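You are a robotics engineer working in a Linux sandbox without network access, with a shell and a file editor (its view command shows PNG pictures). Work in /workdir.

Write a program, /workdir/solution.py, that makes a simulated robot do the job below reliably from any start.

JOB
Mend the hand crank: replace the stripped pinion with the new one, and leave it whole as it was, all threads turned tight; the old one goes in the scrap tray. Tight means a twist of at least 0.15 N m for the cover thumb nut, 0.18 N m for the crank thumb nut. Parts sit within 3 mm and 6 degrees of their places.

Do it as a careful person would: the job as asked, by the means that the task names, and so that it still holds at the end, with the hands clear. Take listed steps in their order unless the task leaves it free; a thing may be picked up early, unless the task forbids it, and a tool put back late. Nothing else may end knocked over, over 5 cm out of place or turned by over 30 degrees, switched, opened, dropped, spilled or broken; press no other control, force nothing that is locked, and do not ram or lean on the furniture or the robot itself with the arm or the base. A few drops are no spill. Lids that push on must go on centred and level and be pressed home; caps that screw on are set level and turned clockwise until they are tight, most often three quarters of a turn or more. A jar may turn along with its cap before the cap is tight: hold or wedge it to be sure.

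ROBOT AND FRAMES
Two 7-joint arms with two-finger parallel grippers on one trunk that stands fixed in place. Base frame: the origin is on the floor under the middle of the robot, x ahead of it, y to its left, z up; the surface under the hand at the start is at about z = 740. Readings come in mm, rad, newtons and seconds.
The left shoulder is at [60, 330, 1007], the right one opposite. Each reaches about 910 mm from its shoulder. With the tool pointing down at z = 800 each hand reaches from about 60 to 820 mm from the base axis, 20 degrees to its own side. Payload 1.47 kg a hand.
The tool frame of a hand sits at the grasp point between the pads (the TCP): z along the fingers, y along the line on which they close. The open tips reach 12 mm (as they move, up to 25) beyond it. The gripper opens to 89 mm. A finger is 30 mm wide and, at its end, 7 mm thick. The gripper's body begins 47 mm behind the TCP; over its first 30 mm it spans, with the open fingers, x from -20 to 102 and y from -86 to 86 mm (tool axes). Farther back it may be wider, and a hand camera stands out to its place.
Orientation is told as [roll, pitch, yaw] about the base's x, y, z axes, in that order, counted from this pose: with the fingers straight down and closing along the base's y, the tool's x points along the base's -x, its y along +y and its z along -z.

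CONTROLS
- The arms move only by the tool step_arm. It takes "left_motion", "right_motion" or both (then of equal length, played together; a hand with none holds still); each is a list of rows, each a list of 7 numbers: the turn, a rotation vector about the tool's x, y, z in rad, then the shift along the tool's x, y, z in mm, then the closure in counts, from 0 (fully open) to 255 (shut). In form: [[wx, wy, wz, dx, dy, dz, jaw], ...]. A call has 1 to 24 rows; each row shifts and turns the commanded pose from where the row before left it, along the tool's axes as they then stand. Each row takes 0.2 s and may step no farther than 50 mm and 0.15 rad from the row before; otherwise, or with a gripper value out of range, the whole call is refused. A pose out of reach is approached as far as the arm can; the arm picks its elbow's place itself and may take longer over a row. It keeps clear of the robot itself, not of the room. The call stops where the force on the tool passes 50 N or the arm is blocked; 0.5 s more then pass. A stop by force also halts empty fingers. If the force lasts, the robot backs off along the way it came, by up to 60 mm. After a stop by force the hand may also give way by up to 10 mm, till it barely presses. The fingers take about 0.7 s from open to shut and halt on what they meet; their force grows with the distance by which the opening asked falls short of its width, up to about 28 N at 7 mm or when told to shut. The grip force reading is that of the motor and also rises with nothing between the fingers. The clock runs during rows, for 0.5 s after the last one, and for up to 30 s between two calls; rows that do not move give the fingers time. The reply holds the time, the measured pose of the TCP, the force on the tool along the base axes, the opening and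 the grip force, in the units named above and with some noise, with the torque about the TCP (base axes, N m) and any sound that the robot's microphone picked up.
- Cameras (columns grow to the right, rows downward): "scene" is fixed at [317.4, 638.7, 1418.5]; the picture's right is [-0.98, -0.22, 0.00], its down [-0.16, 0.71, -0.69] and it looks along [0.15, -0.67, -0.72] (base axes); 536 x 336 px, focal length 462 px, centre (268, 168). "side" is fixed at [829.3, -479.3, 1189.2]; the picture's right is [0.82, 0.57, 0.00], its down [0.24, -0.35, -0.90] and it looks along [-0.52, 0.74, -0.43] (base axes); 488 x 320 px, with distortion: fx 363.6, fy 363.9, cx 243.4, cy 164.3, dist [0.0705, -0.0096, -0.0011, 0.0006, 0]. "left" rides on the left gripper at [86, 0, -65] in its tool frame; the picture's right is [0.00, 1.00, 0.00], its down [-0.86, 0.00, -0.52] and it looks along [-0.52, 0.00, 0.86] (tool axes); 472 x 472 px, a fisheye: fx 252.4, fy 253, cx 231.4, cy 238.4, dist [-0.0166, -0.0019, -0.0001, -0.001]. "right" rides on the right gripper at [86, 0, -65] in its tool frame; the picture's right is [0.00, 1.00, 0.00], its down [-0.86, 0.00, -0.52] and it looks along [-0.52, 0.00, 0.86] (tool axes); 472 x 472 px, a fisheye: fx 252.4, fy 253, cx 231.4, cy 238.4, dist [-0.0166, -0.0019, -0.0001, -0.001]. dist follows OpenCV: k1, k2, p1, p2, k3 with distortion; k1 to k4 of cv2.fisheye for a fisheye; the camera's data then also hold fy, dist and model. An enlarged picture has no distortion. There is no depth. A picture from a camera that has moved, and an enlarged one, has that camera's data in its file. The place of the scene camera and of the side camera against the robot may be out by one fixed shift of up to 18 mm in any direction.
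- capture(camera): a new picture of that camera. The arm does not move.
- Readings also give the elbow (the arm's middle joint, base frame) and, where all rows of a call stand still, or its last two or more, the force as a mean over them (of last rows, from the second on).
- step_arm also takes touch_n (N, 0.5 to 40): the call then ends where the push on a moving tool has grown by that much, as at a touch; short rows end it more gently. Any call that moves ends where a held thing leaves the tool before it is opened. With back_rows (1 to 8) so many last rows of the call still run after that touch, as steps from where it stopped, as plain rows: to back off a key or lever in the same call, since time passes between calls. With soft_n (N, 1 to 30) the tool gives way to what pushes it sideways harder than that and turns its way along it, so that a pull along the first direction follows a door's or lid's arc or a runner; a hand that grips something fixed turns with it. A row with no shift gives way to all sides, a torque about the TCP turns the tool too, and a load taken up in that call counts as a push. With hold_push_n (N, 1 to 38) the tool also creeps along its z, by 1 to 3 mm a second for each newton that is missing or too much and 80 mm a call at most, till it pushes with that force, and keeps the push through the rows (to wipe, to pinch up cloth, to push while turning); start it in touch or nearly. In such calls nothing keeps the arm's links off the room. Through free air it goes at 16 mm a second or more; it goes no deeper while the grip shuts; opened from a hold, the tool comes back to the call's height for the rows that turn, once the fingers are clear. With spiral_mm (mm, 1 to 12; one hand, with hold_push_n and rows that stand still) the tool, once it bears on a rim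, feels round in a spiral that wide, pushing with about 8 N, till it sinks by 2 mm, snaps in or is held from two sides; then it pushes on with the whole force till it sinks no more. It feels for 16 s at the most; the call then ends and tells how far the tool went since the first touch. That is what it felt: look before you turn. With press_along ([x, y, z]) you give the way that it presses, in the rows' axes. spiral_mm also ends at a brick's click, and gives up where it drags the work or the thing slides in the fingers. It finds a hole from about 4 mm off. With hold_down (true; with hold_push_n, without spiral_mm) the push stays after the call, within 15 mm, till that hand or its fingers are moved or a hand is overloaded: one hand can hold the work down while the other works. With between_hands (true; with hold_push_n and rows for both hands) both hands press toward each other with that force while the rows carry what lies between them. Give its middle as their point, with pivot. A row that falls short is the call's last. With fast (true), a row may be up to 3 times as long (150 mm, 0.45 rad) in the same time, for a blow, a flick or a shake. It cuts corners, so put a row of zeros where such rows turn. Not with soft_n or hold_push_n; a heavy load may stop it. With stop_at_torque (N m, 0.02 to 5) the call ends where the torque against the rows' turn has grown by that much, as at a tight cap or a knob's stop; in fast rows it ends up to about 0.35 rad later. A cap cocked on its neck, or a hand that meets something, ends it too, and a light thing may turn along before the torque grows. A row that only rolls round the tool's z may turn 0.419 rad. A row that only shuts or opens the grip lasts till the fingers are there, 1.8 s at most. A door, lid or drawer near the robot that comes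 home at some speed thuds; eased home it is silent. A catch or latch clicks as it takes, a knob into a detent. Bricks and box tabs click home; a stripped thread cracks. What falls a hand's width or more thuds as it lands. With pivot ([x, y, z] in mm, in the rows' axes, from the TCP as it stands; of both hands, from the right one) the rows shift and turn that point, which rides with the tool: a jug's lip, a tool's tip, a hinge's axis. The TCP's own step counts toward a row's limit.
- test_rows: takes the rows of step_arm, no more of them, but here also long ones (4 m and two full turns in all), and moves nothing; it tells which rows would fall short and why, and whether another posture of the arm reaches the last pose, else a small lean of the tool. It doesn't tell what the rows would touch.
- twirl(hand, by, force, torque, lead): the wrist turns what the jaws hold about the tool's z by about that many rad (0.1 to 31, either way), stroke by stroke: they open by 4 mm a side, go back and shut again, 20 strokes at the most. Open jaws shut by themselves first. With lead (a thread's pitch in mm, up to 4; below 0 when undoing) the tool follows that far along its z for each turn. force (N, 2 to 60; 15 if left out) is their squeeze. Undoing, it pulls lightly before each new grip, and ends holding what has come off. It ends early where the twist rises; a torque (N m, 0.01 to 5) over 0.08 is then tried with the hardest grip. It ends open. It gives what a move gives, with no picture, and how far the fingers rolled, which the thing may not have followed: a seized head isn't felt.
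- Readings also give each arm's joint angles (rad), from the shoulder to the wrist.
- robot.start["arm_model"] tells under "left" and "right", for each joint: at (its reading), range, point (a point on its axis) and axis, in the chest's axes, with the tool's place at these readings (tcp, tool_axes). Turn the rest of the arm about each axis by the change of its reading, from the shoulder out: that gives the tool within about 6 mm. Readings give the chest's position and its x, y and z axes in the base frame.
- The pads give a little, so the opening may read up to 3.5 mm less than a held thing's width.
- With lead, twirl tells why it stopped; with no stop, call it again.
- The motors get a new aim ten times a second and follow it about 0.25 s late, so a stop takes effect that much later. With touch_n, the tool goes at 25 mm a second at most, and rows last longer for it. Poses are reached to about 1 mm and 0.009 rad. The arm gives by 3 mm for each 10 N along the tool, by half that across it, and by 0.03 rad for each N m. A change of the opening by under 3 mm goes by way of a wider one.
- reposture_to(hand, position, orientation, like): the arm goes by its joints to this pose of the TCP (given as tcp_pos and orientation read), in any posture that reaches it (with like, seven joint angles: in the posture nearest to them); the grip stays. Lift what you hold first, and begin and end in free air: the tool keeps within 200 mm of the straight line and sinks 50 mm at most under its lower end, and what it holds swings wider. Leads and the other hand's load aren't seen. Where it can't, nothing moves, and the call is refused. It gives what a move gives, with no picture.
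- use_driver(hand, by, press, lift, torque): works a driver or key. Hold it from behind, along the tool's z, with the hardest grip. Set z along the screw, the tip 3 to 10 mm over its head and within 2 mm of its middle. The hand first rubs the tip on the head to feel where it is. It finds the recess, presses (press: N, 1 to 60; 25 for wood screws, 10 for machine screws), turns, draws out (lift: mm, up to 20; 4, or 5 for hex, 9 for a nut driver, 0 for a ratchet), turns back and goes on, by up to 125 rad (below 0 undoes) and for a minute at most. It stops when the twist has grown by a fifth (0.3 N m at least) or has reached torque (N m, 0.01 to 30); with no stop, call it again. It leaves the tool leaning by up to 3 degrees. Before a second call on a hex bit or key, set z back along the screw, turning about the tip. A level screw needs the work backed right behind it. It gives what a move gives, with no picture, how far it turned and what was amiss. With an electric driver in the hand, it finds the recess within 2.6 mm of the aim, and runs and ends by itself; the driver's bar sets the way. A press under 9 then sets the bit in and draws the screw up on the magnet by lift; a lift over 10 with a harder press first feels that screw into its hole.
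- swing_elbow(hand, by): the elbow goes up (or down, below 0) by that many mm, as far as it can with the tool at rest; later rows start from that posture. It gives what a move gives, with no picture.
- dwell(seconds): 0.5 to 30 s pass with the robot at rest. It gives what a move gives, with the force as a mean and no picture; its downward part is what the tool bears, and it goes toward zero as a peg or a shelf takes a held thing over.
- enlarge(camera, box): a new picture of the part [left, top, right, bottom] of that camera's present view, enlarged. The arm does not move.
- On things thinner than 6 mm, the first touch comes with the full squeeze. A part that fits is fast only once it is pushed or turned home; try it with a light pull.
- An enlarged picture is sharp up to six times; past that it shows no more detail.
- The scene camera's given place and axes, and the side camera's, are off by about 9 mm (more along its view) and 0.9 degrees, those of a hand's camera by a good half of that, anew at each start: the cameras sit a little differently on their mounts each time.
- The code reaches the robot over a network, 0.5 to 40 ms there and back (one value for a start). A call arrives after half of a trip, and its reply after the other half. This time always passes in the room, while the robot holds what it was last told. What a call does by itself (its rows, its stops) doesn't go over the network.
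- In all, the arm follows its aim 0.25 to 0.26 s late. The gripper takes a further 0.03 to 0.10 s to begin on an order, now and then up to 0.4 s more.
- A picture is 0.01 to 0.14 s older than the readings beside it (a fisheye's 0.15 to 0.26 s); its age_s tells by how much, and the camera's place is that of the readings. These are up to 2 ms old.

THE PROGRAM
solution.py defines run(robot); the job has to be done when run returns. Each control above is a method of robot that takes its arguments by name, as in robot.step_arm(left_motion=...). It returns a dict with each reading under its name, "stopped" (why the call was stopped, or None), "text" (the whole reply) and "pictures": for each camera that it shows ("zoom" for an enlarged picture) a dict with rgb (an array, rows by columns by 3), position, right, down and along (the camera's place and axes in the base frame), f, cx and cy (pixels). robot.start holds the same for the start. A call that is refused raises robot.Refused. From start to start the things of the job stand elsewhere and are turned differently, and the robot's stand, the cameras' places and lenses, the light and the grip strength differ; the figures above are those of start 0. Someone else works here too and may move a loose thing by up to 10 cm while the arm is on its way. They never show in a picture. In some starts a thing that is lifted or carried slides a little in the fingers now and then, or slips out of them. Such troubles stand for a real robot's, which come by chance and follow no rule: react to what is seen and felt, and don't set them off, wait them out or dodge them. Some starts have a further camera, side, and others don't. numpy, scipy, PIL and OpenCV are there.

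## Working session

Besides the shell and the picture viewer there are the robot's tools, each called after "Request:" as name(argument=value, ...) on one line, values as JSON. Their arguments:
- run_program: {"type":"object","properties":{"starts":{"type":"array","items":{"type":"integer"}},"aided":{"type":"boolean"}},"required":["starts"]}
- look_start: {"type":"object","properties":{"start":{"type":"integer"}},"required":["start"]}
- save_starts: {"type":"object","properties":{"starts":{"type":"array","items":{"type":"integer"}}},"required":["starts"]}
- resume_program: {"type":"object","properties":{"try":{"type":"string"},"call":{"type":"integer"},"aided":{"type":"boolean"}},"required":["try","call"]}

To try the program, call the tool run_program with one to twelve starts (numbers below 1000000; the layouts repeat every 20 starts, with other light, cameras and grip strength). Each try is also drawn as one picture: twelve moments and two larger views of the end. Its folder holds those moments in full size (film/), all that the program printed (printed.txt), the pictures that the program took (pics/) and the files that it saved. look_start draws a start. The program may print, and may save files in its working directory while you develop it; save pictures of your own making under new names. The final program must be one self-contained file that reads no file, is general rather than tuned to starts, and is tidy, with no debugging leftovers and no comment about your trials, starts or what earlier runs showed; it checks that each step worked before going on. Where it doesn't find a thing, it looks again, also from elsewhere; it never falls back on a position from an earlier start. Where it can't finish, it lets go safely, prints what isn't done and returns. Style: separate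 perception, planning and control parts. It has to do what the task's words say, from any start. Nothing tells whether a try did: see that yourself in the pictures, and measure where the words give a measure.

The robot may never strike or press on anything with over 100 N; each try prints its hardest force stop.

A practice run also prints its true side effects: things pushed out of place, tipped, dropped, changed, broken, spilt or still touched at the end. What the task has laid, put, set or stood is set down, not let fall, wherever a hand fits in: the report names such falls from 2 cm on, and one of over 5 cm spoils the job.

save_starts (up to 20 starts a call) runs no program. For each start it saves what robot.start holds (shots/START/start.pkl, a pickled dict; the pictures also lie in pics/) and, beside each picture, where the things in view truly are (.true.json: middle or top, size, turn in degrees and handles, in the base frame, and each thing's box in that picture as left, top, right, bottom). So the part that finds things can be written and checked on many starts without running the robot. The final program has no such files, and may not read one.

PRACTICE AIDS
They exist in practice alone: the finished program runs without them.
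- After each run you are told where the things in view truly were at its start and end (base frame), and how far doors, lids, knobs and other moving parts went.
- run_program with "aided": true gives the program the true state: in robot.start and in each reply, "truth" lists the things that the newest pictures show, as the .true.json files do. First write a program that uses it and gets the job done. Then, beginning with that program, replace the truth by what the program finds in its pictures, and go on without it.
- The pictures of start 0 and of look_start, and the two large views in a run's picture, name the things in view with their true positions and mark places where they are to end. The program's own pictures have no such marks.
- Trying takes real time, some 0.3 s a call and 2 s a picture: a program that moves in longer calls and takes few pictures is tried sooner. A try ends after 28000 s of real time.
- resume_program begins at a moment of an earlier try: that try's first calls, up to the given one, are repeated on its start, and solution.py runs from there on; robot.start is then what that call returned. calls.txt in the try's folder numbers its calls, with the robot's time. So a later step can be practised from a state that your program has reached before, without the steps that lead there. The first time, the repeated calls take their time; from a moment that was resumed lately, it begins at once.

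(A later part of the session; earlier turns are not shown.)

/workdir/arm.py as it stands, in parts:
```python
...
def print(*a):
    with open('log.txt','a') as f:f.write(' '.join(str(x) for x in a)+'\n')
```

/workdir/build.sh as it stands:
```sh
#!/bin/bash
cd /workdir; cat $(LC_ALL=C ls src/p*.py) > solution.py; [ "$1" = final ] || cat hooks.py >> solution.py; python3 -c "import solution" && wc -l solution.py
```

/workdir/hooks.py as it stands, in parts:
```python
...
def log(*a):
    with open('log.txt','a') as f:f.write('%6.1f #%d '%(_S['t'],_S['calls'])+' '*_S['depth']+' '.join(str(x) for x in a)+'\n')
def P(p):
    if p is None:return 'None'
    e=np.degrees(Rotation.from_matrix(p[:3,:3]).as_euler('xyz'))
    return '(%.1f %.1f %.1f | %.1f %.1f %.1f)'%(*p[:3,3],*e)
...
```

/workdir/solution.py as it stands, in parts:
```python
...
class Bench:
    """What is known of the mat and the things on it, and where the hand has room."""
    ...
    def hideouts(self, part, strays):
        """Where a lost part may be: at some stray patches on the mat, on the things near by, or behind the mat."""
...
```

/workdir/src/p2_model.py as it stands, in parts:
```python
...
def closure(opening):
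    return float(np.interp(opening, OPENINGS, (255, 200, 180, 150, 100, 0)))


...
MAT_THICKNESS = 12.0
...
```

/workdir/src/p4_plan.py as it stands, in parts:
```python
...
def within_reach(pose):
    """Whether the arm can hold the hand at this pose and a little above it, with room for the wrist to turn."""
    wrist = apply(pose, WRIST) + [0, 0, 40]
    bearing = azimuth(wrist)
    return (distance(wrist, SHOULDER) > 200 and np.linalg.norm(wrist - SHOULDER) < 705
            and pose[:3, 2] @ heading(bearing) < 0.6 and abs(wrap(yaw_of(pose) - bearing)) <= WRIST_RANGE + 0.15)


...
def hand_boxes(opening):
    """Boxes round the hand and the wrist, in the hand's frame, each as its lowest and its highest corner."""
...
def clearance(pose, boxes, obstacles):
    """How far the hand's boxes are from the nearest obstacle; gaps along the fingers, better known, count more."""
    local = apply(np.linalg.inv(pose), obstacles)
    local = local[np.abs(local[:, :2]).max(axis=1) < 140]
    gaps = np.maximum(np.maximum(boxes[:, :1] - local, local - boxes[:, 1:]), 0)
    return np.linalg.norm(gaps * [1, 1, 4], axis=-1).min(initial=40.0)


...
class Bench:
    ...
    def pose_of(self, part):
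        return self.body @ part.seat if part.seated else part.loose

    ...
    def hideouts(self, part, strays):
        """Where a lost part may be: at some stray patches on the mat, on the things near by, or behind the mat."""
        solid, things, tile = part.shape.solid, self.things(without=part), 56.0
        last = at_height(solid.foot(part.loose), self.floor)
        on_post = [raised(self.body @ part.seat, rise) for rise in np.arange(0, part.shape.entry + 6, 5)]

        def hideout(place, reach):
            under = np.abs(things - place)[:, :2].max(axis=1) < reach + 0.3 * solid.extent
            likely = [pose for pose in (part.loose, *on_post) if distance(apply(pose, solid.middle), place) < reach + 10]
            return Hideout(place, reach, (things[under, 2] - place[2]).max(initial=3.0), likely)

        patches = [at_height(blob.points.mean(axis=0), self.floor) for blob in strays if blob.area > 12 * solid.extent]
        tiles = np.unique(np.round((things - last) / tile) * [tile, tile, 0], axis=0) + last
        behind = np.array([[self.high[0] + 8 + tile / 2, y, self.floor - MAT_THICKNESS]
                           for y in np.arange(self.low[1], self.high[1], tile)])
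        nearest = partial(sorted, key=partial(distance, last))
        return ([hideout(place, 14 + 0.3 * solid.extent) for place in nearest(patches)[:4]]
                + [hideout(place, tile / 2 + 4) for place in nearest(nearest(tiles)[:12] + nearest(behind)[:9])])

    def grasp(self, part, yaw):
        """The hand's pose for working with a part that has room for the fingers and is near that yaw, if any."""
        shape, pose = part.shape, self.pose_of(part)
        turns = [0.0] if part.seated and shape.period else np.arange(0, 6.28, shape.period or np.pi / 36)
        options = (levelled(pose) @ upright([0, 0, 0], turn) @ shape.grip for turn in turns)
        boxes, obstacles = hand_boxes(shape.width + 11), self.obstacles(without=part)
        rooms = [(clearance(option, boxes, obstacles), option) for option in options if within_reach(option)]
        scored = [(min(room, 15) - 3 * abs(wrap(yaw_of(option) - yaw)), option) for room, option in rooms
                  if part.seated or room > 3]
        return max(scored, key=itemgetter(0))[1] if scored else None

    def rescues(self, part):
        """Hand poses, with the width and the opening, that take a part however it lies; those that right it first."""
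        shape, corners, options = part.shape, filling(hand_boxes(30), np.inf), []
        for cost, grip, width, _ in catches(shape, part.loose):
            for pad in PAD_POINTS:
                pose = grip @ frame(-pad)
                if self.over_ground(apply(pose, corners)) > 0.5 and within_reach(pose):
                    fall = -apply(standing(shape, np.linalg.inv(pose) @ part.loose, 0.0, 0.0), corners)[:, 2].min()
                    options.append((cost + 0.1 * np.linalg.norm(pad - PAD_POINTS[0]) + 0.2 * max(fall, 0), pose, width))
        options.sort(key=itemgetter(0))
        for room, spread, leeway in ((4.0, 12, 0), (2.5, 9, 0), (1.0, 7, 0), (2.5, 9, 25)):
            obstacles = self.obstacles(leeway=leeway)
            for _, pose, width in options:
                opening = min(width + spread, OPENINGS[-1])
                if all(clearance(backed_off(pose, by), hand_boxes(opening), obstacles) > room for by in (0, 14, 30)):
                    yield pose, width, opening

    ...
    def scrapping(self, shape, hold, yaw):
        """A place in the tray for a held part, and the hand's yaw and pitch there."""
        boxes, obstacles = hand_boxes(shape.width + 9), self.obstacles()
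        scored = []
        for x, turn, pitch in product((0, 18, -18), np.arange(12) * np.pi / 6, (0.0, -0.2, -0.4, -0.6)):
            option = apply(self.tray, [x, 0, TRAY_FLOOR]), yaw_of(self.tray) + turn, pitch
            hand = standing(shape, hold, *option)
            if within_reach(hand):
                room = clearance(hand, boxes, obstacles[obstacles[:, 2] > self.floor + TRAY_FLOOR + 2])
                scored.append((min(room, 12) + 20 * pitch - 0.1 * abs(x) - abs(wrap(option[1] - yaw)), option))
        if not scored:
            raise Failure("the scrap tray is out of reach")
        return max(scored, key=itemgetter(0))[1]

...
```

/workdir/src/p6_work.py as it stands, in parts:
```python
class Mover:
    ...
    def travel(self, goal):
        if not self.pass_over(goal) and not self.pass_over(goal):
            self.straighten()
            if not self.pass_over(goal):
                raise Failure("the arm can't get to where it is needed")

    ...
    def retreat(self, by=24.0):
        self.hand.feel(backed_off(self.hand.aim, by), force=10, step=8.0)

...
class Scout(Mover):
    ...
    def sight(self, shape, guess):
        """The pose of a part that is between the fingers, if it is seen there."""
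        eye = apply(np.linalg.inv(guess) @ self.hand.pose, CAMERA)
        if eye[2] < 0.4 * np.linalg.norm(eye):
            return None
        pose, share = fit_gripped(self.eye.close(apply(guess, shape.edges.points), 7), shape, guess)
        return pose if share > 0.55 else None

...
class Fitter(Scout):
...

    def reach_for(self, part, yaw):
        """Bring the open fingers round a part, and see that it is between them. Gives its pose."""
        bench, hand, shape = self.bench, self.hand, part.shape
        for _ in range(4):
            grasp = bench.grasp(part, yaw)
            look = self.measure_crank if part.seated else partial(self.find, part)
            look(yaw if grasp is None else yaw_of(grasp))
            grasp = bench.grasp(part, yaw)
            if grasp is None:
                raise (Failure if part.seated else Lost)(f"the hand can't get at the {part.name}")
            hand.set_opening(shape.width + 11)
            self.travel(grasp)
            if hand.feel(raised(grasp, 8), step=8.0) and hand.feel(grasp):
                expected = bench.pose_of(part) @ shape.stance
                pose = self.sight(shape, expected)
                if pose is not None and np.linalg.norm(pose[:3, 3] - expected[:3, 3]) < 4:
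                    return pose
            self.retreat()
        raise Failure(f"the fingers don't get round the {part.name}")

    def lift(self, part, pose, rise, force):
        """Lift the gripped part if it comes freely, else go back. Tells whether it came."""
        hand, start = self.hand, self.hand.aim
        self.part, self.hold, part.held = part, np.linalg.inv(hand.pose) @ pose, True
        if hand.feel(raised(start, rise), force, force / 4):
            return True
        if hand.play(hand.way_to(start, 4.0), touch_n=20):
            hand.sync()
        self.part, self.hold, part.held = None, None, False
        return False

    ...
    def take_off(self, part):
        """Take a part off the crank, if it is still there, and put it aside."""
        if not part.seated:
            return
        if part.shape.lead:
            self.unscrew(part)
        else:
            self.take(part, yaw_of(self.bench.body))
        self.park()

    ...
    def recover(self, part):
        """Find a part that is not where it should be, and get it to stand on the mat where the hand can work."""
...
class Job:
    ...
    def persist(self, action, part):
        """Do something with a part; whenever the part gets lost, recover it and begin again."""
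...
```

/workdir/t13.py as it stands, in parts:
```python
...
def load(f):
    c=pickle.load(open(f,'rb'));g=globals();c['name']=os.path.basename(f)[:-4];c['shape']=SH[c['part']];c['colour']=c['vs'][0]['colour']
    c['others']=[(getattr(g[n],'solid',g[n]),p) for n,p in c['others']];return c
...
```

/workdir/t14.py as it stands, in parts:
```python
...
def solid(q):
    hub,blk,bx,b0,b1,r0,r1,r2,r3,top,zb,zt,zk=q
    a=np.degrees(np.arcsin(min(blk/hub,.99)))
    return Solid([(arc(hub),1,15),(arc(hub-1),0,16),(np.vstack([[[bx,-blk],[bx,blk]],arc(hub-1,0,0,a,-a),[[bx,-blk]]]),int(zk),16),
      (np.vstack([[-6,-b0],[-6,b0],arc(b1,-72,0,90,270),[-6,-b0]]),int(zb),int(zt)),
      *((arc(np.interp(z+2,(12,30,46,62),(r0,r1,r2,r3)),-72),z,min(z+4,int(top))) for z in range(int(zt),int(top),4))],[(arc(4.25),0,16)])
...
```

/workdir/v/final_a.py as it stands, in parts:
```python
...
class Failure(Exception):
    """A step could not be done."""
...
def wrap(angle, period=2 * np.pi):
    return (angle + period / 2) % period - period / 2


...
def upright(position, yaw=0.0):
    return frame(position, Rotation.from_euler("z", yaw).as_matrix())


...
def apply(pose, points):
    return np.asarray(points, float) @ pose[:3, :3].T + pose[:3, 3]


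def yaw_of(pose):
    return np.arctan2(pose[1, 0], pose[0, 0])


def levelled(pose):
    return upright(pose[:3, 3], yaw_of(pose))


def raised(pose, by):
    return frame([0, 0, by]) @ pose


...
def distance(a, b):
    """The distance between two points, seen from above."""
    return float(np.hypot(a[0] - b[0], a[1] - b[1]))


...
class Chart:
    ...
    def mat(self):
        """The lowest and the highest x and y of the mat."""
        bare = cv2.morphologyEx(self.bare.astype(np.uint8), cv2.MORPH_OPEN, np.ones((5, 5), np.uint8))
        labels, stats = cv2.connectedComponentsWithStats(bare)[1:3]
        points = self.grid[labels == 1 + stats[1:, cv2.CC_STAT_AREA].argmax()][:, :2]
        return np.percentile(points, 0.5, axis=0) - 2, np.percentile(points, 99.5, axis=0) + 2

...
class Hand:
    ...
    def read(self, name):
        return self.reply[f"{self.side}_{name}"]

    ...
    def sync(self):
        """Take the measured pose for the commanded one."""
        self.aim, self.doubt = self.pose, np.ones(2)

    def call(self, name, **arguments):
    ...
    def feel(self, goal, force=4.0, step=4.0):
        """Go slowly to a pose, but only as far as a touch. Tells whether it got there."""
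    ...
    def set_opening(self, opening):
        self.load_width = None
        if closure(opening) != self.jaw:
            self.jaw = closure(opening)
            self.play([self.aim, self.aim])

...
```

```bash
cd /workdir && cat src/p3_vision.py
```

```text
# ================================================================ perception

def camera_pose(picture):
    axes = np.column_stack([picture["right"], picture["down"], picture["along"]])
    return frame(picture["position"], Rotation.from_matrix(axes).as_matrix())


def project(lens, camera, points):
    """The pixels at which a camera with this lens and pose shows some points."""
    local = apply(np.linalg.inv(camera), points)
    if lens.get("model") == "fisheye":
        radius = np.hypot(local[..., 0], local[..., 1]) + 1e-9
        angle = np.minimum(np.arctan2(radius, local[..., 2]), 1.4)
        scale = angle * np.polyval([*lens["dist"][::-1], 1], angle ** 2) / radius
    else:
        scale = 1 / np.maximum(local[..., 2], 1)
    return local[..., :2] * scale[..., None] * [lens["f"], lens.get("fy", lens["f"])] + [lens["cx"], lens["cy"]]


def behind_hand(hand, opening, eye, points):
    """Which points the gripper hides from its own camera."""
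    to_hand = np.linalg.inv(hand)
    eye, local = apply(to_hand, eye), apply(to_hand, points)
    hidden = np.zeros(local.shape[:-1], bool)
    for x in (16, 0, -16):
        share = (eye[0] - x) / np.maximum(eye[0] - local[..., 0], 1e-6)
        crossing = eye + share[..., None] * (local - eye)
        aside = np.abs(crossing[..., 1]) - opening / 2
        above = crossing[..., 2] + tip_reach(opening) + 2
        finger = (aside > -0.5) & (aside < 11 + 0.6 * above) & (above > 0)
        hidden |= (share < 1) & (finger | (above > 65))
    return hidden


class View:
    """A picture and the pose of its camera; mount is the error of that camera's given place."""

    def __init__(self, picture, mount, hand, opening):
        self.picture, self.mount, self.hand, self.opening = picture, mount, hand, opening
        self.given = camera_pose(picture)
        self.tones = {0: np.log(np.asarray(picture["rgb"], np.float32) + 20)}
        self.open = np.ones(self.tones[0].shape[:2], np.uint8)

    @property
    def camera(self):
        return self.given @ self.mount

    def project(self, points):
        return project(self.picture, self.camera, points)

    def block(self, points):
        """Leave out the part of the picture that a thing with these corners fills, and a rim round it."""
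        points = np.vstack([points + 2 * heading(angle) for angle in np.arange(4) * np.pi / 2])
        cv2.fillConvexPoly(self.open, cv2.convexHull(self.project(points).astype(np.int32)), 0)

    def block_round(self, points, radius):
        """Leave out the parts of the picture that balls of this radius round some points fill."""
        for point, pixel in zip(points, self.project(points).astype(int)):
            cv2.circle(self.open, pixel.tolist(), round(radius / self.pixel_size(point)), 0, -1)

    def shows(self, points, margin=3):
        """Which points lie in the picture and are not behind the hand or its load."""
        pixels = self.project(points)
        size = np.array(self.open.shape[::-1])
        shown = np.all((pixels > margin) & (pixels < size - margin), axis=-1)
        if self.picture.get("model") == "fisheye":
            shown &= np.linalg.norm(pixels - size / 2, axis=-1) < 0.53 * size[0]
        cells = np.clip(pixels, 0, size - 1).astype(int)
        hidden = behind_hand(self.hand, self.opening, self.camera[:3, 3], points)
        return shown & ~hidden & (self.open[cells[..., 1], cells[..., 0]] > 0)

    def sample(self, pixels, blur=0.0):
        blur = round(blur, 1)
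        if blur not in self.tones:
            self.tones[blur] = cv2.GaussianBlur(self.tones[0], (0, 0), blur)
        return cv2.remap(self.tones[blur], (pixels - 0.5).astype(np.float32), None, cv2.INTER_LINEAR,
                         borderMode=cv2.BORDER_REPLICATE)

    def pixel_size(self, point):
        """How many mm a pixel spans at that point."""
        return np.linalg.norm(point - self.camera[:3, 3]) / self.picture["f"]

    def plan(self, grid):
        """The picture spread on a level grid of points, and which of them it shows."""
        middle = grid[len(grid) // 2, grid.shape[1] // 2]
        blur = 0.4 * abs(grid[0, 1, 0] - grid[0, 0, 0]) / self.pixel_size(middle)
        blur = 1.4 ** np.clip(round(np.log(blur) / np.log(1.4)), -2, 5)
        return self.sample(self.project(grid), blur), self.shows(grid)


def level_grid(middle, half, cell):
    steps = np.arange(-half, half + 1) * cell
    x, y = np.meshgrid(middle[0] + steps, middle[1] + steps)
    return np.stack([x, y, np.full_like(x, middle[2])], axis=-1)


def edge_field(view, grid):
    """Edge directions on a level grid as complex numbers of twice their angle, of size up to 1."""
    tone, shown = view.plan(grid)
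    across, along = (cv2.Sobel(tone, cv2.CV_32F, *order) / 8 for order in ((1, 0), (0, 1)))
    slope = across + 1j * along
    edges = (slope ** 2).sum(axis=-1) / ((np.abs(slope) ** 2).sum(axis=-1) + 0.06 ** 2) * shown
    return cv2.GaussianBlur(edges.real, (0, 0), 0.7) + 1j * cv2.GaussianBlur(edges.imag, (0, 0), 0.7)


def search(view, edges, guess, reach, yaws=(0.0,), cell=1.0):
    """The level pose within reach of the guess, turned by one of the yaws, whose edges fit best."""
    span = int(np.ceil(reach / cell))
    half = span + int(np.hypot(*edges.points[:, :2].T).max() / cell) + 2
    origin = guess[:3, 3]
    levels = np.round(edges.points[:, 2] / cell)
    fields = {level: edge_field(view, level_grid(origin + [0, 0, level * cell], half, cell))
              for level in np.unique(levels)}
    best_score, best = -np.inf, guess
    for turn in yaws:
        pose = upright(origin, yaw_of(guess) + turn)
        facing = edges.facing(pose, view.camera[:3, 3])
        cells = np.round((apply(pose, edges.points) - origin)[:, :2] / cell).astype(int) + half - span
        tangents = edges.tangents @ pose[:3, :3].T
        expected = -(tangents[:, 0] - 1j * tangents[:, 1]) ** 2 * edges.weights
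        score = np.zeros((2 * span + 1, 2 * span + 1))
        for i in np.flatnonzero(facing):
            column, row = cells[i]
            score += (fields[levels[i]][row:row + 2 * span + 1, column:column + 2 * span + 1] * expected[i]).real
        score /= edges.weights[facing].sum()
        row, column = np.unravel_index(score.argmax(), score.shape)
        if score[row, column] > best_score:
            best_score = score[row, column]
            best = upright(origin + [(column - span) * cell, (row - span) * cell, 0], yaw_of(pose))
    return best, best_score


@dataclass
class Matches:
    """Points of a model with the picture's edges that were found across them."""
    points: np.ndarray
    pixels: np.ndarray
    normals: np.ndarray
    weights: np.ndarray
    pixel_size: float
    sought: float

    def misses(self, view, pose):
        offsets = view.project(apply(pose, self.points)) - self.pixels
        return (offsets * self.normals).sum(axis=1) * self.pixel_size

    def share(self, view, pose, tolerance=0.3):
        """The share of the visible model edges that lie on an edge of the picture."""
        close = np.abs(self.misses(view, pose)) < max(tolerance, self.pixel_size)
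        return float(self.weights[close].sum() / self.sought)


def match_edges(view, edges, pose, reach):
    """For each visible model point the strongest edge, or gold line, within reach across it."""
    points = apply(pose, edges.points)
    used = edges.facing(pose, view.camera[:3, 3]) & view.shows(points)
    if used.sum() < 12:
        return None
    size = view.pixel_size(points[used].mean(axis=0))
    pixels = view.project(points[used])
    along = view.project(points[used] + 0.2 * edges.tangents[used] @ pose[:3, :3].T) - pixels
    along /= np.linalg.norm(along, axis=1, keepdims=True) + 1e-9
    normals = along[:, ::-1] * [1, -1]
    width = int(np.clip(round(0.9 / size / 0.5), 3, 30))
    count = int(np.ceil(max(reach / size, 1.5) / 0.5))
    steps = np.arange(-count - width, count + width + 1) * 0.5
    line = pixels[:, None] + steps[:, None] * normals[:, None]
    blur = max(0.7, 0.06 / size)
    profile = sum(view.sample(line + k * blur * along[:, None], blur) for k in (-1.5, 0, 1.5)) / 3
    inner = slice(width, -width)
    step = np.linalg.norm(np.roll(profile, -2, 1) - np.roll(profile, 2, 1), axis=-1)[:, inner] * blur
    gold = profile[..., 0] - 0.5 * profile[..., 2]
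    gold = cv2.blur(gold, (width // 2 * 2 + 1, 1))
    ridge = (gold - np.maximum(np.roll(gold, width, 1), np.roll(gold, -width, 1)))[:, inner]
    strength = np.where(edges.lines[used, None], 2 * ridge, step)
    peaks = np.zeros_like(strength, bool)
    peaks[:, 1:-1] = (strength[:, 1:-1] >= strength[:, :-2]) & (strength[:, 1:-1] > strength[:, 2:])
    nearness = np.exp(-0.5 * (steps[inner] / steps[inner][-1]) ** 2)
    merit = np.where(peaks & (strength > 0.05), strength / (strength + 0.3) * nearness, 0)
    rows = np.flatnonzero(merit.max(axis=1) > 0)
    if len(rows) < 10:
        return None
    index = merit[rows].argmax(axis=1)
    before, peak, after = (strength[rows, index + k] for k in (-1, 0, 1))
    offset = steps[inner][index] + 0.25 * (after - before) / (2 * peak - before - after)
    return Matches(edges.points[used][rows], pixels[rows] + offset[:, None] * normals[rows], normals[rows],
                   edges.weights[used][rows], size, edges.weights[used].sum())


X, Y, Z, ROLL, PITCH, YAW = range(6)


def adjust(found, pose, free, pivot, reach):
    """The pose, moved by the free motions about a pivot, that best fits some views and their matches."""
    steps = np.diag([1, 1, 1, 0.02, 0.02, 0.02])[list(free)]
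    weights = np.concatenate([m.weights for _, m in found])

    def moved(motion):
        return pivot @ twist(motion) @ np.linalg.inv(pivot) @ pose

    def misses(motion):
        return np.concatenate([m.misses(view, moved(motion)) for view, m in found])

    start = misses(np.zeros(6))
    slopes = np.array([10 * (misses(0.1 * step) - start) for step in steps])
    values = np.zeros(len(steps))
    for _ in range(12):
        trust = weights / (1 + weights * ((start + values @ slopes) * 4 / reach) ** 2)
        values = np.linalg.solve(slopes * trust @ slopes.T + 1e-3 * np.eye(len(steps)), -slopes * trust @ start)
    return moved(values @ steps)


def refine(view, edges, pose, free, axes=np.eye(3), reaches=(1.6, 0.8, 0.5)):
    """Fit a pose to the picture's edges by the free motions along some axes.

    Gives the pose and the share of the model's edges that the picture confirms.
    """
    for reach in reaches:
        matches = match_edges(view, edges, pose, reach)
        if matches is None:
            return pose, 0.0
        pose = adjust([(view, matches)], pose, free, frame(pose[:3, 3], axes), reach)
    return pose, matches.share(view, pose)


def fit_lying(view, shape, guess, reach, turn):
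    """The level pose, within reach and turn of a guess, of a part that rests on something, and its share."""
    edges = shape.edges.moved(shape.stance)
    turn, step = min(turn, shape.period / 2), min(1.2 / shape.solid.radius, shape.period / 10 or 1.0)
    yaws = np.arange(-(turn // step), turn // step + 1) * step
    pose = search(view, edges, guess, reach, yaws, cell=0.5 if shape.small else 1.0)[0]
    return refine(view, edges, pose, (X, Y, YAW) if shape.period else (X, Y))


def fit_gripped(view, shape, guess):
    """The pose of a part between the fingers, where it may have slid and tipped, and its share."""
    free = (X, Y, Z, PITCH, YAW) if shape.period else (X, Y, Z, PITCH)
    fit = partial(refine, view, shape.edges, free=free, axes=view.hand[:3, :3], reaches=(2.0, 1.2, 0.6, 0.4))
    best = fit(guess)
    for rise, pitch in ((0, 0), (-4, 0), (4, 0), (-8, 0), (-2, 0.2), (-2, -0.2), (-4, 0.45), (-4, -0.45)):
        if best[1] > 0.72:
            break
        tipped = view.hand @ twist([0, 0, 0, 0, pitch, 0]) @ np.linalg.inv(view.hand) @ guess
        lean = frame([0, 0, 0], levelled(guess)[:3, :3].T @ tipped[:3, :3])
        start = search(view, shape.edges.moved(lean), raised(levelled(guess), rise), 9, cell=0.7)[0]
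        best = max(best, fit(start @ lean), key=lambda found: found[1])
    return best


def calibrate(views, poses, edges):
    """The camera's mounting error and the pose of a thing that was fitted in each of the views."""
    mount = np.eye(4)
    pose = upright(np.mean([p[:3, 3] for p in poses], axis=0), yaw_of(poses[0]))
    unit = np.array([1, 1, 1, 0.005, 0.005, 0.005, 1, 1, 1, 0.02])
    for reach in (0.8, 0.8, 0.5):
        found = [(view, match_edges(view, edges, p, reach)) for view, p in zip(views, poses)]
        found = [(view, matches) for view, matches in found if matches]

        def moved(values):
            values = values * unit
            return mount @ twist(values[:6]), upright(pose[:3, 3] + values[6:9], yaw_of(pose) + values[9])

        def misses(values):
            trial_mount, trial_pose = moved(values)
            for view in views:
                view.mount = trial_mount
            return np.concatenate([m.misses(view, trial_pose) for view, m in found] + [0.02 * values])

        start = least_squares(misses, np.zeros(10)).x
        values = least_squares(misses, start, loss="cauchy", f_scale=0.2).x
        misses(values)
        mount, pose = moved(values)
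        poses = [pose] * len(views)
    return mount, pose, float(np.mean([m.share(view, pose) for view, m in found]))


@dataclass
class Blob:
    """A patch that is not the mat's colour."""
    pose: np.ndarray
    size: np.ndarray
    area: float
    red: float
    points: np.ndarray


def hues_of(tones):
    return tones[..., ::2] - tones[..., 1:2]


def is_mat(tones, shown, colour):
    return shown & (np.linalg.norm(hues_of(tones) - colour, axis=-1) < 0.13)


class Chart:
    """What some views show on a level square: the mat, told by its colour, and the things on it."""
    CELL = 2.0

    def __init__(self, views, middle, reach, colour=None):
        self.grid = level_grid(middle, int(reach / self.CELL), self.CELL)
        tones, shown = map(np.array, zip(*(view.plan(self.grid) for view in views)))
        hues = hues_of(tones)
        if colour is None:
            green = shown & (hues.max(axis=-1) < -0.05)
            if green.sum() < 5000:
                raise Failure("no mat is in sight")
            colour = np.median(hues[green], axis=0)
        hues = hues - colour
        self.colour = colour
        self.seen = shown.any(axis=0)
        bare = is_mat(tones, shown, colour)
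        contrast = np.array([cv2.morphologyEx(tone[..., 1], cv2.MORPH_GRADIENT, np.ones((3, 3))) for tone in tones])
        self.bare = bare.any(axis=0)
        self.marked = (shown & (~bare | (contrast > 0.3))).any(axis=0)
        self.red = (shown & (hues[..., 0] > 0.5) & (hues[..., 1] > 0.05)).any(axis=0) & ~self.bare

    def mat(self):
        """The lowest and the highest x and y of the mat."""
        bare = cv2.morphologyEx(self.bare.astype(np.uint8), cv2.MORPH_OPEN, np.ones((5, 5), np.uint8))
        labels, stats = cv2.connectedComponentsWithStats(bare)[1:3]
        points = self.grid[labels == 1 + stats[1:, cv2.CC_STAT_AREA].argmax()][:, :2]
        return np.percentile(points, 0.5, axis=0) - 2, np.percentile(points, 99.5, axis=0) + 2

    def blobs(self, mask):
        """The patches of a mask, largest first."""
        mask = cv2.morphologyEx(mask.astype(np.uint8), cv2.MORPH_OPEN, np.ones((3, 3), np.uint8))
        count, labels = cv2.connectedComponents(mask)
        found = []
        for patch in (labels == label for label in range(1, count)):
            points = self.grid[patch]
            middle, size, angle = cv2.minAreaRect(points[:, :2].astype(np.float32))
            pose = upright([*middle, points[0, 2]], np.radians(angle + 90 * (size[1] > size[0])))
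            found.append(Blob(pose, np.sort(size)[::-1] + self.CELL, patch.sum() * self.CELL ** 2,
                              self.red[patch].mean(), points))
        return sorted(found, key=lambda blob: -blob.area)

    def inside(self, low, high):
        return np.all((self.grid[..., :2] > low) & (self.grid[..., :2] < high), axis=-1)

    def things(self, low, high):
        """The patches between two corners that are neither mat nor red in any view."""
        red = cv2.dilate(self.red.astype(np.uint8), np.ones((3, 3), np.uint8)) > 0
        return self.blobs(self.inside(low, high) & self.seen & ~self.bare & ~red)

    def traces(self, low, high):
        """The patches between two corners where any view shows something other than plain mat."""
        return self.blobs(self.inside(low, high) & self.marked)

    def trays(self, low, high):
        """The red patches of the tray's size near the mat."""
        red = cv2.morphologyEx(self.red.astype(np.uint8), cv2.MORPH_CLOSE, np.ones((7, 7), np.uint8))
        return [blob for blob in self.blobs(red) if np.all(np.abs(blob.size - TRAY_SIZE[:2]) < 22)
                and np.all((blob.pose[:2, 3] > low - 40) & (blob.pose[:2, 3] < high + 40))]
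```

```bash
cd /workdir && rm -rf src_bak_035 && cp -r src src_bak_035 && python3 - <<'E'
import re
p='src/p6_work.py';s=open(p).read()
old=s[s.index("    def reach_for(self, part, yaw):"):s.index("    def lift(self, part, pose, rise, force):")]
new='''    def reach_for(self, part, yaw):
        """Bring the open fingers round a part, and see that it is between them. Gives its pose."""
        bench, hand, shape, blocked = self.bench, self.hand, part.shape, []
        for _ in range(4):
            grasp = bench.grasp(part, yaw, blocked)
            look = self.measure_crank if part.seated else partial(self.find, part)
            look(yaw if grasp is None else yaw_of(grasp))
            grasp = bench.grasp(part, yaw, blocked)
            if grasp is None:
                raise (Failure if part.seated else Lost)(f"the hand can't get at the {part.name}")
            hand.set_opening(shape.width + 11)
            self.travel(grasp)
            if hand.feel(raised(grasp, 8), step=8.0) and hand.feel(grasp):
                expected = bench.pose_of(part) @ shape.stance
                pose = self.sight(shape, expected)
                if pose is not None and np.linalg.norm(pose[:3, 3] - expected[:3, 3]) < 4:
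                    return pose
            blocked.append(yaw_of(grasp))
            self.retreat()
        raise Failure(f"the fingers don't get round the {part.name}")

'''
s=s.replace(old,new);open(p,'w').write(s)
p='src/p4_plan.py';s=open(p).read()
old=s[s.index("    def grasp(self, part, yaw):"):s.index("    def rescues(self, part):")]
new='''    def grasp(self, part, yaw, blocked=()):
        """The hand's pose for working with a part, if any: with room, near that yaw, and unlike the blocked yaws."""
        shape, pose = part.shape, self.pose_of(part)
        turns = [0.0] if part.seated and shape.period else np.arange(0, 6.28, shape.period or np.pi / 36)
        options = (levelled(pose) @ upright([0, 0, 0], turn) @ shape.grip for turn in turns)
        boxes, obstacles = hand_boxes(shape.width + 11), self.obstacles(without=part)
        rooms = [(clearance(option, boxes, obstacles), option) for option in options if within_reach(option)]
        scored = [(min(room, 15) - 3 * abs(wrap(yaw_of(option) - yaw))
                   - 30 * sum(abs(wrap(yaw_of(option) - other, np.pi)) < 0.7 for other in blocked), option)
                  for room, option in rooms if part.seated or room > 3]
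        return max(scored, key=itemgetter(0))[1] if scored else None

'''
s=s.replace(old,new)
old=s[s.index("        behind = np.array([[self.high[0] + 8"):s.index("        nearest = partial(sorted")]
new='''        beside = np.array(list(product((self.low[0] - 8 - tile / 2, self.high[0] + 8 + tile / 2),
                                       np.arange(self.low[1], self.high[1], tile), [self.floor - MAT_THICKNESS])))
'''
s=s.replace(old,new).replace("nearest(behind)[:9]","nearest(beside)[:14]").replace("on the things near by, or behind the mat.","on the things near by, or beside the mat.")
open(p,'w').write(s)
E
grep -n "beside" src/p4_plan.py; awk 'length>120{print FILENAME": "FNR}' src/*; cat exp_rec.py; grep -n "CHAOS\|=====\|!!" runs/035_start228/log.txt | cut -c1-160; grep -n "CHAOS\|=====\|!!" runs/035_start225/log.txt | cut -c1-160
```

```text
222:        beside = np.any((points[:, :2] < self.low - 4) | (points[:, :2] > self.high + 4), axis=1)
223:        return (points[:, 2] - self.floor + MAT_THICKNESS * beside).min()
237:        """Where a lost part may be: at some stray patches on the mat, on the things near by, or beside the mat."""
249:        beside = np.array(list(product((self.low[0] - 8 - tile / 2, self.high[0] + 8 + tile / 2),
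253:                + [hideout(place, tile / 2 + 4) for place in nearest(nearest(tiles)[:12] + nearest(beside)[:14])])
src/p4_plan.py: 244
w=job.fitter;h=w.hand;b=w.bench
h.call('dwell',seconds=0.5);h.sync();h.jaw=closure(h.opening)
b.crank_nut.loose=upright([542,35,b.floor])
w.recover(b.crank_nut)
log('RESULT',P(b.crank_nut.loose))
1:   0.0 #0 ===== 0 finding the things cpu 1
41:  58.6 #40 ===== 1 taking off the crank thumb nut cpu 13
122: 149.7 #107    CHAOS drop crank thumb nut row 0/6 (451.4 217.1 853.9 | -0.0 -0.0 132.6)
124: 150.9 #108    !! set_down Lost chaos in take_off/park/set_down
186: 247.6 #171 ===== 2 taking off the crank arm cpu 36
211: 267.9 #186    CHAOS drop crank arm row 4/7 (512.7 164.9 827.7 | 0.2 -3.7 -87.3)
213: 269.8 #187    !! set_down Lost chaos in take_off/park/set_down
255: 394.3 #228     !! set_down Lost the crank arm is not seen to stand in recover/rescue/park/set_down
299: 478.6 #270 ===== 3 taking off the cover thumb nut cpu 153
382: 577.6 #339    CHAOS drop cover thumb nut row 0/4 (494.6 173.3 823.9 | 0.1 -0.1 128.9)
384: 578.9 #340    !! set_down Lost chaos in take_off/park/set_down
443: 650.6 #392 ===== 4 taking off the cover thumb nut cpu 166
536: 759.5 #471 ===== 5 taking off the gear cover cpu 168
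561: 780.0 #486    CHAOS drop gear cover row 1/7 (443.4 239.7 853.9 | 0.1 0.1 -87.3)
563: 781.3 #487    !! set_down Lost chaos in take_off/park/set_down
632:1003.1 #580 ===== 6 scrapping the stripped pinion cpu 296
657:1026.7 #597   CHAOS drop stripped pinion row 6/11 (419.7 23.3 791.1 | 0.1 0.0 -39.4)
659:1029.0 #598   !! set_down Lost chaos in scrap/set_down
722:1108.3 #662    !! reach_for Failure the fingers don't get round the stripped pinion in scrap/take/reach_for
1:   0.0 #0 ===== 0 finding the things cpu 1
41:  58.9 #40 ===== 1 taking off the crank thumb nut cpu 13
122: 151.0 #107    CHAOS drop crank thumb nut row 5/6 (470.8 203.2 809.7 | -0.1 0.0 128.2)
124: 153.2 #108    !! set_down Lost chaos in take_off/park/set_down
145: 184.4 #132 ===== 2 taking off the crank arm cpu 25
179: 219.3 #156 ===== 3 taking off the cover thumb nut cpu 26
271: 321.3 #234 ===== 4 taking off the cover thumb nut cpu 29
357: 423.3 #305    CHAOS drop cover thumb nut row 2/4 (445.2 148.3 824.1 | 0.2 -0.1 123.4)
359: 425.1 #306    !! set_down Lost chaos in take_off/park/set_down
380: 457.5 #330 ===== 5 taking off the gear cover cpu 40
413: 493.9 #353 ===== 6 scrapping the stripped pinion cpu 41
455: 535.6 #387 ===== 7 putting on the new pinion cpu 43
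479: 556.1 #406      !! find Lost the new pinion is not where it was in fit/bring/take/reach_for/find
538: 633.4 #458 ===== 8 putting on the gear cover cpu 60
564: 650.8 #475    CHAOS drop gear cover row 9/12 (530.1 219.4 854.1 | 0.0 -0.0 -122.1)
566: 653.8 #476    !! slide_on Lost chaos in fit/bring/slide_on
652: 778.0 #549 ===== 9 putting on the cover thumb nut cpu 106
681: 800.8 #568    CHAOS drop cover thumb nut row 4/5 (466.5 138.6 830.1 | 0.0 -0.0 -171.4)
683: 802.8 #569    !! slide_on Lost chaos in screw_on/bring/slide_on
814:1231.5 #804   !! rescue Lost the cover thumb nut was not caught in recover/rescue
1130:2411.3 #1433   !! rescue Lost the cover thumb nut was not caught in recover/rescue
1442:3586.7 #2058   !! locate Failure the cover thumb nut is not to be found in recover/locate
```

```bash
cd /workdir && python3 - <<'E'
p='src/p4_plan.py';s=open(p).read()
old=s[s.index("        rooms = [(clearance(option, boxes, obstacles), option) for option in options if within_reach(option)]"):s.index("        return max(scored, key=itemgetter(0))[1] if scored else None")]
new='''        scored = []
        for option in filter(within_reach, options):
            room, turned = clearance(option, boxes, obstacles), yaw_of(option)
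            if part.seated or room > 3:
                repeats = sum(abs(wrap(turned - other, np.pi)) < 0.7 for other in blocked)
                scored.append((min(room, 15) - 3 * abs(wrap(turned - yaw)) - 30 * repeats, option))
'''
s=s.replace(old,new)
s=s.replace('''            likely = [pose for pose in (part.loose, *on_post) if distance(apply(pose, solid.middle), place) < reach + 10]
''','''            likely = [pose for pose in guesses if distance(apply(pose, solid.middle), place) < reach + 10]
''').replace('''        on_post = [raised(self.body @ part.seat, rise) for rise in np.arange(0, part.shape.entry + 6, 5)]
''','''        guesses = [part.loose] + [raised(self.body @ part.seat, rise) for rise in np.arange(0, part.shape.entry + 6, 5)]
''')
open(p,'w').write(s)
p='src/p6_work.py';s=open(p).read()
s=s.replace('''            blocked.append(yaw_of(grasp))
''','''            if not part.seated:
                blocked.append(yaw_of(grasp))
''')
open(p,'w').write(s)
E
awk 'length>120{print FILENAME": "FNR}' src/*
sed -n 650,662p runs/035_start228/log.txt | cut -c1-200; sed -n 676,690p runs/035_start225/log.txt | cut -c1-200; sed -n 595,600p runs/035_start228/calls.txt | cut -c1-150
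cat > exp_rec.py <<'E'
import os
w=job.fitter;h=w.hand;b=w.bench
h.call('dwell',seconds=0.5);h.sync();h.jaw=closure(h.opening)
if os.getcwd().endswith('228'):
    p=b.old_pinion;p.loose=upright([419,23,b.floor]);w.recover(p)
    job.persist(w.scrap,p);job.persist(w.fit,b.new_pinion)
else:
    p=b.cover_nuts[1];p.loose=upright([466,138,b.floor]);w.recover(p)
log('RESULT',P(p.loose))
E
echo '{"exp":"exp_rec.py","last":0,"resume":[["035_start228",6],["035_start225",9]]}' > cfg.json; ./build.sh
```

```text
1023.7 #595   . r1  [453.7, 164.2, 806.4] [0.   0.   1.61] F [-0.3, 0.7, -0.1] T -0.03 w 23.6 j [-0.4  0.2  0.8 -1. ]  
1023.7 #595   > lift stripped pinion (453.9 169.4 777.9 | 0.0 0.0 -87.2) 19 12
1025.6 #596    . r7 touch=12 [453.6, 163.5, 824.9] [0.   0.   1.61] F [0.4, -0.8, -0.9] T 0.01 w 23.6 j [-0.4  0.1  0.8 -1. ]  
1025.6 #596   < lift  = True
1025.6 #596  < scrapping STRIPPED_PINION (-5.2 0.4 -28.5 | 0.1 0.1 0.3) -1.52 = [[ 393.  -100.   755.9] 6.28 0.00]
1025.6 #596  > set_down [ 393.  -100.   755.9] 6.28 0.00
1026.7 #597   . r1  [453.7, 163.4, 848.6] [0.   0.   1.61] F [-0.3, -0.3, -0.2] T -0.01 w 23.6 j [-0.4  0.1  0.8 -1.1]  
1026.7 #597   CHAOS drop stripped pinion row 6/11 (419.7 23.3 791.1 | 0.1 0.0 -39.4)
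1029.0 #598   . r9  [409.4, -52.6, 815.6] [-0.01 -0.    2.87] F [0.0, 0.2, 0.2] T 0.01 w 33.6 j [0.3 0.4 0.6 0.8]  
1029.0 #598   !! set_down Lost chaos in scrap/set_down
1029.0 #598 > recover stripped pinion
1029.0 #598  > stand_back 
1029.9 #599    . r1  [408.9, -53.1, 816.1] [-0.01  0.    2.86] F [-0.7, -0.5, -0.1] T 0.01 w 42.9 j [0.3 0.4 0.6 0.8]  
 798.9 #566    > lift cover thumb nut (406.7 168.7 752.5 | 0.0 0.0 -171.7) 8 12
 800.0 #567     . r3 touch=12 [407.4, 167.7, 788.8] [ 0.    0.   -0.99] F [0.4, 0.0, -0.2] T 0.04 w 24.9 j [ 0.5  0.1 -0.1  2.6]  
 800.0 #567    < lift  = True
 800.0 #567   > slide_on 2.16 3.50
 800.8 #568    . r1  [407.1, 168.2, 806.6] [ 0.    0.   -0.99] F [-0.1, 0.5, -0.4] T 0.0 w 24.9 j [ 0.5  0.  -0.1  2.6]  
 800.8 #568    CHAOS drop cover thumb nut row 4/5 (466.5 138.6 830.1 | 0.0 -0.0 -171.4)
 802.8 #569    . r5  [481.5, 130.3, 858.1] [ 0.    0.   -0.99] F [0.3, -0.1, -0.1] T 0.03 w 35.0 j [ 0.5  0.1 -0.1  2.6]  
 802.8 #569    !! slide_on Lost chaos in screw_on/bring/slide_on
 802.8 #569 > recover cover thumb nut
 802.8 #569  > stand_back 
 803.7 #570    . r1  [481.5, 130.4, 858.2] [ 0.    0.   -0.98] F [0.3, 0.4, -0.1] T 0.0 w 43.7 j [ 0.5  0.1 -0.1  2.6]  
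 805.9 #571   . r6 touch=10 [481.6, 130.1, 898.7] [ 0.    0.   -0.98] F [0.5, 0.9, -0.2] T -0.05 w 43.7 j [ 0.5  0.1 -0.1  2.6]  
 806.6 #572   . r1  [480.5, 130.6, 911.1] [ 0.    0.   -0.98] F [-1.2, -0.4, -0.7] T 0.0 w 43.7 j [ 0.5  0.1 -0.1  2.6]  
 807.7 #573   . r1  [480.6, 130.6, 911.1] [ 0.    0.   -0.98] F [-0.5, -0.8, 0.1] T 0.04 w 88.9 j [ 0.5  0.1 -0.1  2.6]  
 807.7 #573  > locate cover thumb nut 0
595 1023.7 s step_arm
596 1025.6 s step_arm
597 1026.7 s step_arm
598 1029.0 s step_arm
599 1029.9 s step_arm
600 1032.0 s step_arm
2098 solution.py
```

Request:
resume_program(try="035_start228", call=598)

```text
start 228: the program ran to its end; ended at 1481 s after 262 calls; force stops 0; side effects: none; picture: runs/036_start228/film.png
truly, at the start (base frame, mm): hand crank body middle [450.0, 217.0, 796.0], turned -87.0 degrees; new pinion middle [463.0, -4.0, 760.0], turned 178.0 degrees; gear cover middle [451.0, 206.0, 793.0], turned -87.0 degrees; crank arm middle [449.0, 243.0, 843.0], turned -87.0 degrees; cover thumb nut middle [412.0, 170.0, 806.0], turned -87.0 degrees; cover thumb nut middle [494.0, 174.0, 806.0], turned -87.0 degrees; crank thumb nut middle [450.0, 218.0, 835.0], turned -87.0 degrees; scrap top [392.0, -100.0, 756.0], turned -90.0 degrees; scrap tray middle [392.0, -100.0, 763.0], turned -90.0 degrees; hand crank board middle [462.0, 190.0, 755.0], turned -90.0 degrees; hand crank leaflet middle [731.0, 201.0, 873.0], turned -90.0 degrees
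truly, at the end (base frame, mm): hand crank body middle [450.0, 240.0, 796.0], turned -86.0 degrees; new pinion middle [463.0, -4.0, 760.0], turned 178.0 degrees; gear cover middle [450.0, 229.0, 793.0], turned -86.0 degrees; crank arm middle [470.0, 258.0, 842.0], turned -139.0 degrees; cover thumb nut middle [411.0, 193.0, 806.0], turned -86.0 degrees; cover thumb nut middle [493.0, 198.0, 806.0], turned -86.0 degrees; crank thumb nut middle [561.0, 213.0, 759.0], turned 34.0 degrees; scrap top [392.0, -100.0, 756.0], turned -90.0 degrees; hand crank leaflet middle [731.0, 201.0, 873.0], turned -90.0 degrees; hand crank board middle [462.0, 190.0, 755.0], turned -90.0 degrees; folded blue shorts middle [420.0, -522.0, 763.0], turned -90.0 degrees; folded blue shorts middle [406.0, -530.0, 747.0], turned -91.0 degrees; scrap tray middle [392.0, -100.0, 763.0], turned -90.0 degrees
Stopped: the stripped pinion keeps getting away. Not done: exp.
```

Request:
resume_program(try="035_start225", call=569)

```text
start 225: the program ran to its end; ended at 820 s after 23 calls; force stops 0; side effects: none; picture: runs/037_start225/film.png
truly, at the start (base frame, mm): hand crank body middle [540.0, 149.0, 796.0], turned -122.0 degrees; new pinion middle [421.0, -69.0, 760.0], turned 14.0 degrees; gear cover middle [534.0, 139.0, 793.0], turned -122.0 degrees; crank arm middle [554.0, 171.0, 843.0], turned -122.0 degrees; cover thumb nut middle [482.0, 132.0, 806.0], turned -122.0 degrees; cover thumb nut middle [551.0, 89.0, 806.0], turned -122.0 degrees; crank thumb nut middle [541.0, 149.0, 835.0], turned -122.0 degrees; scrap top [365.0, 70.0, 756.0], turned 148.0 degrees; scrap tray middle [365.0, 70.0, 763.0], turned 148.0 degrees; hand crank board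 middle [475.0, 140.0, 755.0], turned -90.0 degrees; hand crank leaflet middle [767.0, 193.0, 873.0], turned -93.0 degrees; blue shorts middle [646.0, -395.0, 771.0]
truly, at the end (base frame, mm): hand crank body middle [540.0, 148.0, 796.0], turned -122.0 degrees; large gear middle [541.0, 149.0, 795.0], turned -124.0 degrees; new pinion middle [515.0, 109.0, 786.0], turned 15.0 degrees; gear cover middle [537.0, 207.0, 790.0], turned -118.0 degrees; crank arm middle [538.0, 310.0, 782.0], turned -122.0 degrees; cover thumb nut middle [410.0, 166.0, 759.0], turned 118.0 degrees; cover thumb nut middle [553.0, -8.0, 759.0], turned 101.0 degrees; crank thumb nut middle [465.0, 209.0, 759.0], turned 90.0 degrees; stripped pinion middle [366.0, 71.0, 764.0], turned -122.0 degrees; scrap top [365.0, 70.0, 756.0], turned 148.0 degrees; hand crank board middle [475.0, 140.0, 755.0], turned -90.0 degrees; scrap tray middle [365.0, 70.0, 763.0], turned 148.0 degrees; folded blue shorts middle [420.0, -572.0, 763.0], turned -90.0 degrees; folded blue shorts middle [406.0, -580.0, 747.0], turned -91.0 degrees; hand crank leaflet middle [767.0, 193.0, 873.0], turned -93.0 degrees
```

```bash
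cd /workdir && rm -rf runs/036_*/pics runs/037_*/pics; cat t18.py | head -30; cat > t23.py <<'E'
import pickle,numpy as np
from solution import *
def bench(run,i):
    c=pickle.load(open(f'runs/{run}/ck{i}.pkl','rb'));b=Bench();vars(b).update(c['bench'])
    for p,d in zip(b.parts,c['parts']):vars(p).update(d)
    return b
b=bench('035_start228',6);p=b.old_pinion;p.loose=upright([419,25.9,b.floor],.67);print('new pinion believed',b.new_pinion.loose[:3,3])
bl=[]
for k in range(4):
    g=b.grasp(p,-1.05,bl);print(np.round(yaw_of(g),2),clearance(g,hand_boxes(35),b.obstacles(without=p)));bl.append(yaw_of(g))
b=bench('035_start225',9);p=b.cover_nuts[1];p.loose=upright([466,138,b.floor])
print(b.low,b.high,[h.place[:2].round().tolist() for h in b.hideouts(p,[])])
E
python3 t23.py; echo '{}' > cfg.json; ./build.sh final; python3 -m pyflakes solution.py 2>/dev/null; tail -12 solution.py
```

```text
exec(open('/workdir/dev.py').read())
import time
def bench_of(run,tag='locate',k=-1):
    V=views(run);d=[v for v in V.values() if tag in v.tag][k].d;b=Bench()
    for k in('body','tray','floor','colour','low','high','clutter'):setattr(b,k,d[k])
    for p,l in zip(b.parts,d['loose']):p.loose=l
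    return b,d
if __name__=='__main__':
    b,d=bench_of('031_start206')
    print(b.low,b.high,b.floor,PP(b.body),[ (p.name,p.loose is not None and PP(p.loose)) for p in b.parts])
    for t in d['truth']:print(t['name'],t.get('centre'),t.get('size'),t.get('turn'),t.get('tilt'))
new pinion believed [464.   -5.  751.9]
-1.08 15.775931365653008
-2.12 16.342935728989573
-0.03 13.611779057017555
-1.08 15.775931365653008
[ 329. -250.] [625. 528.] [[466.0, 138.0], [466.0, 82.0], [466.0, 194.0], [522.0, 138.0], [410.0, 82.0], [522.0, 82.0], [522.0, 194.0], [354.0, 138.0], [466.0, 250.0], [578.0, 138.0], [354.0, 82.0], [410.0, 26.0], [293.0, 142.0], [293.0, 86.0], [293.0, 198.0], [661.0, 142.0], [661.0, 86.0], [293.0, 30.0], [661.0, 198.0], [293.0, 254.0], [661.0, 30.0], [661.0, 254.0], [293.0, -26.0], [293.0, 310.0], [661.0, -26.0], [661.0, 310.0]]
1964 solution.py


def run(robot):
    job = Job(robot)
    steps = job.steps()
    for done, (name, step) in enumerate(steps):
        try:
            step()
        except (Failure, robot.Refused) as failure:
            job.fitter.give_up()
            print(f"Stopped: {failure}. Not done: {'; '.join(name for name, _ in steps[done:])}.")
            return
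```

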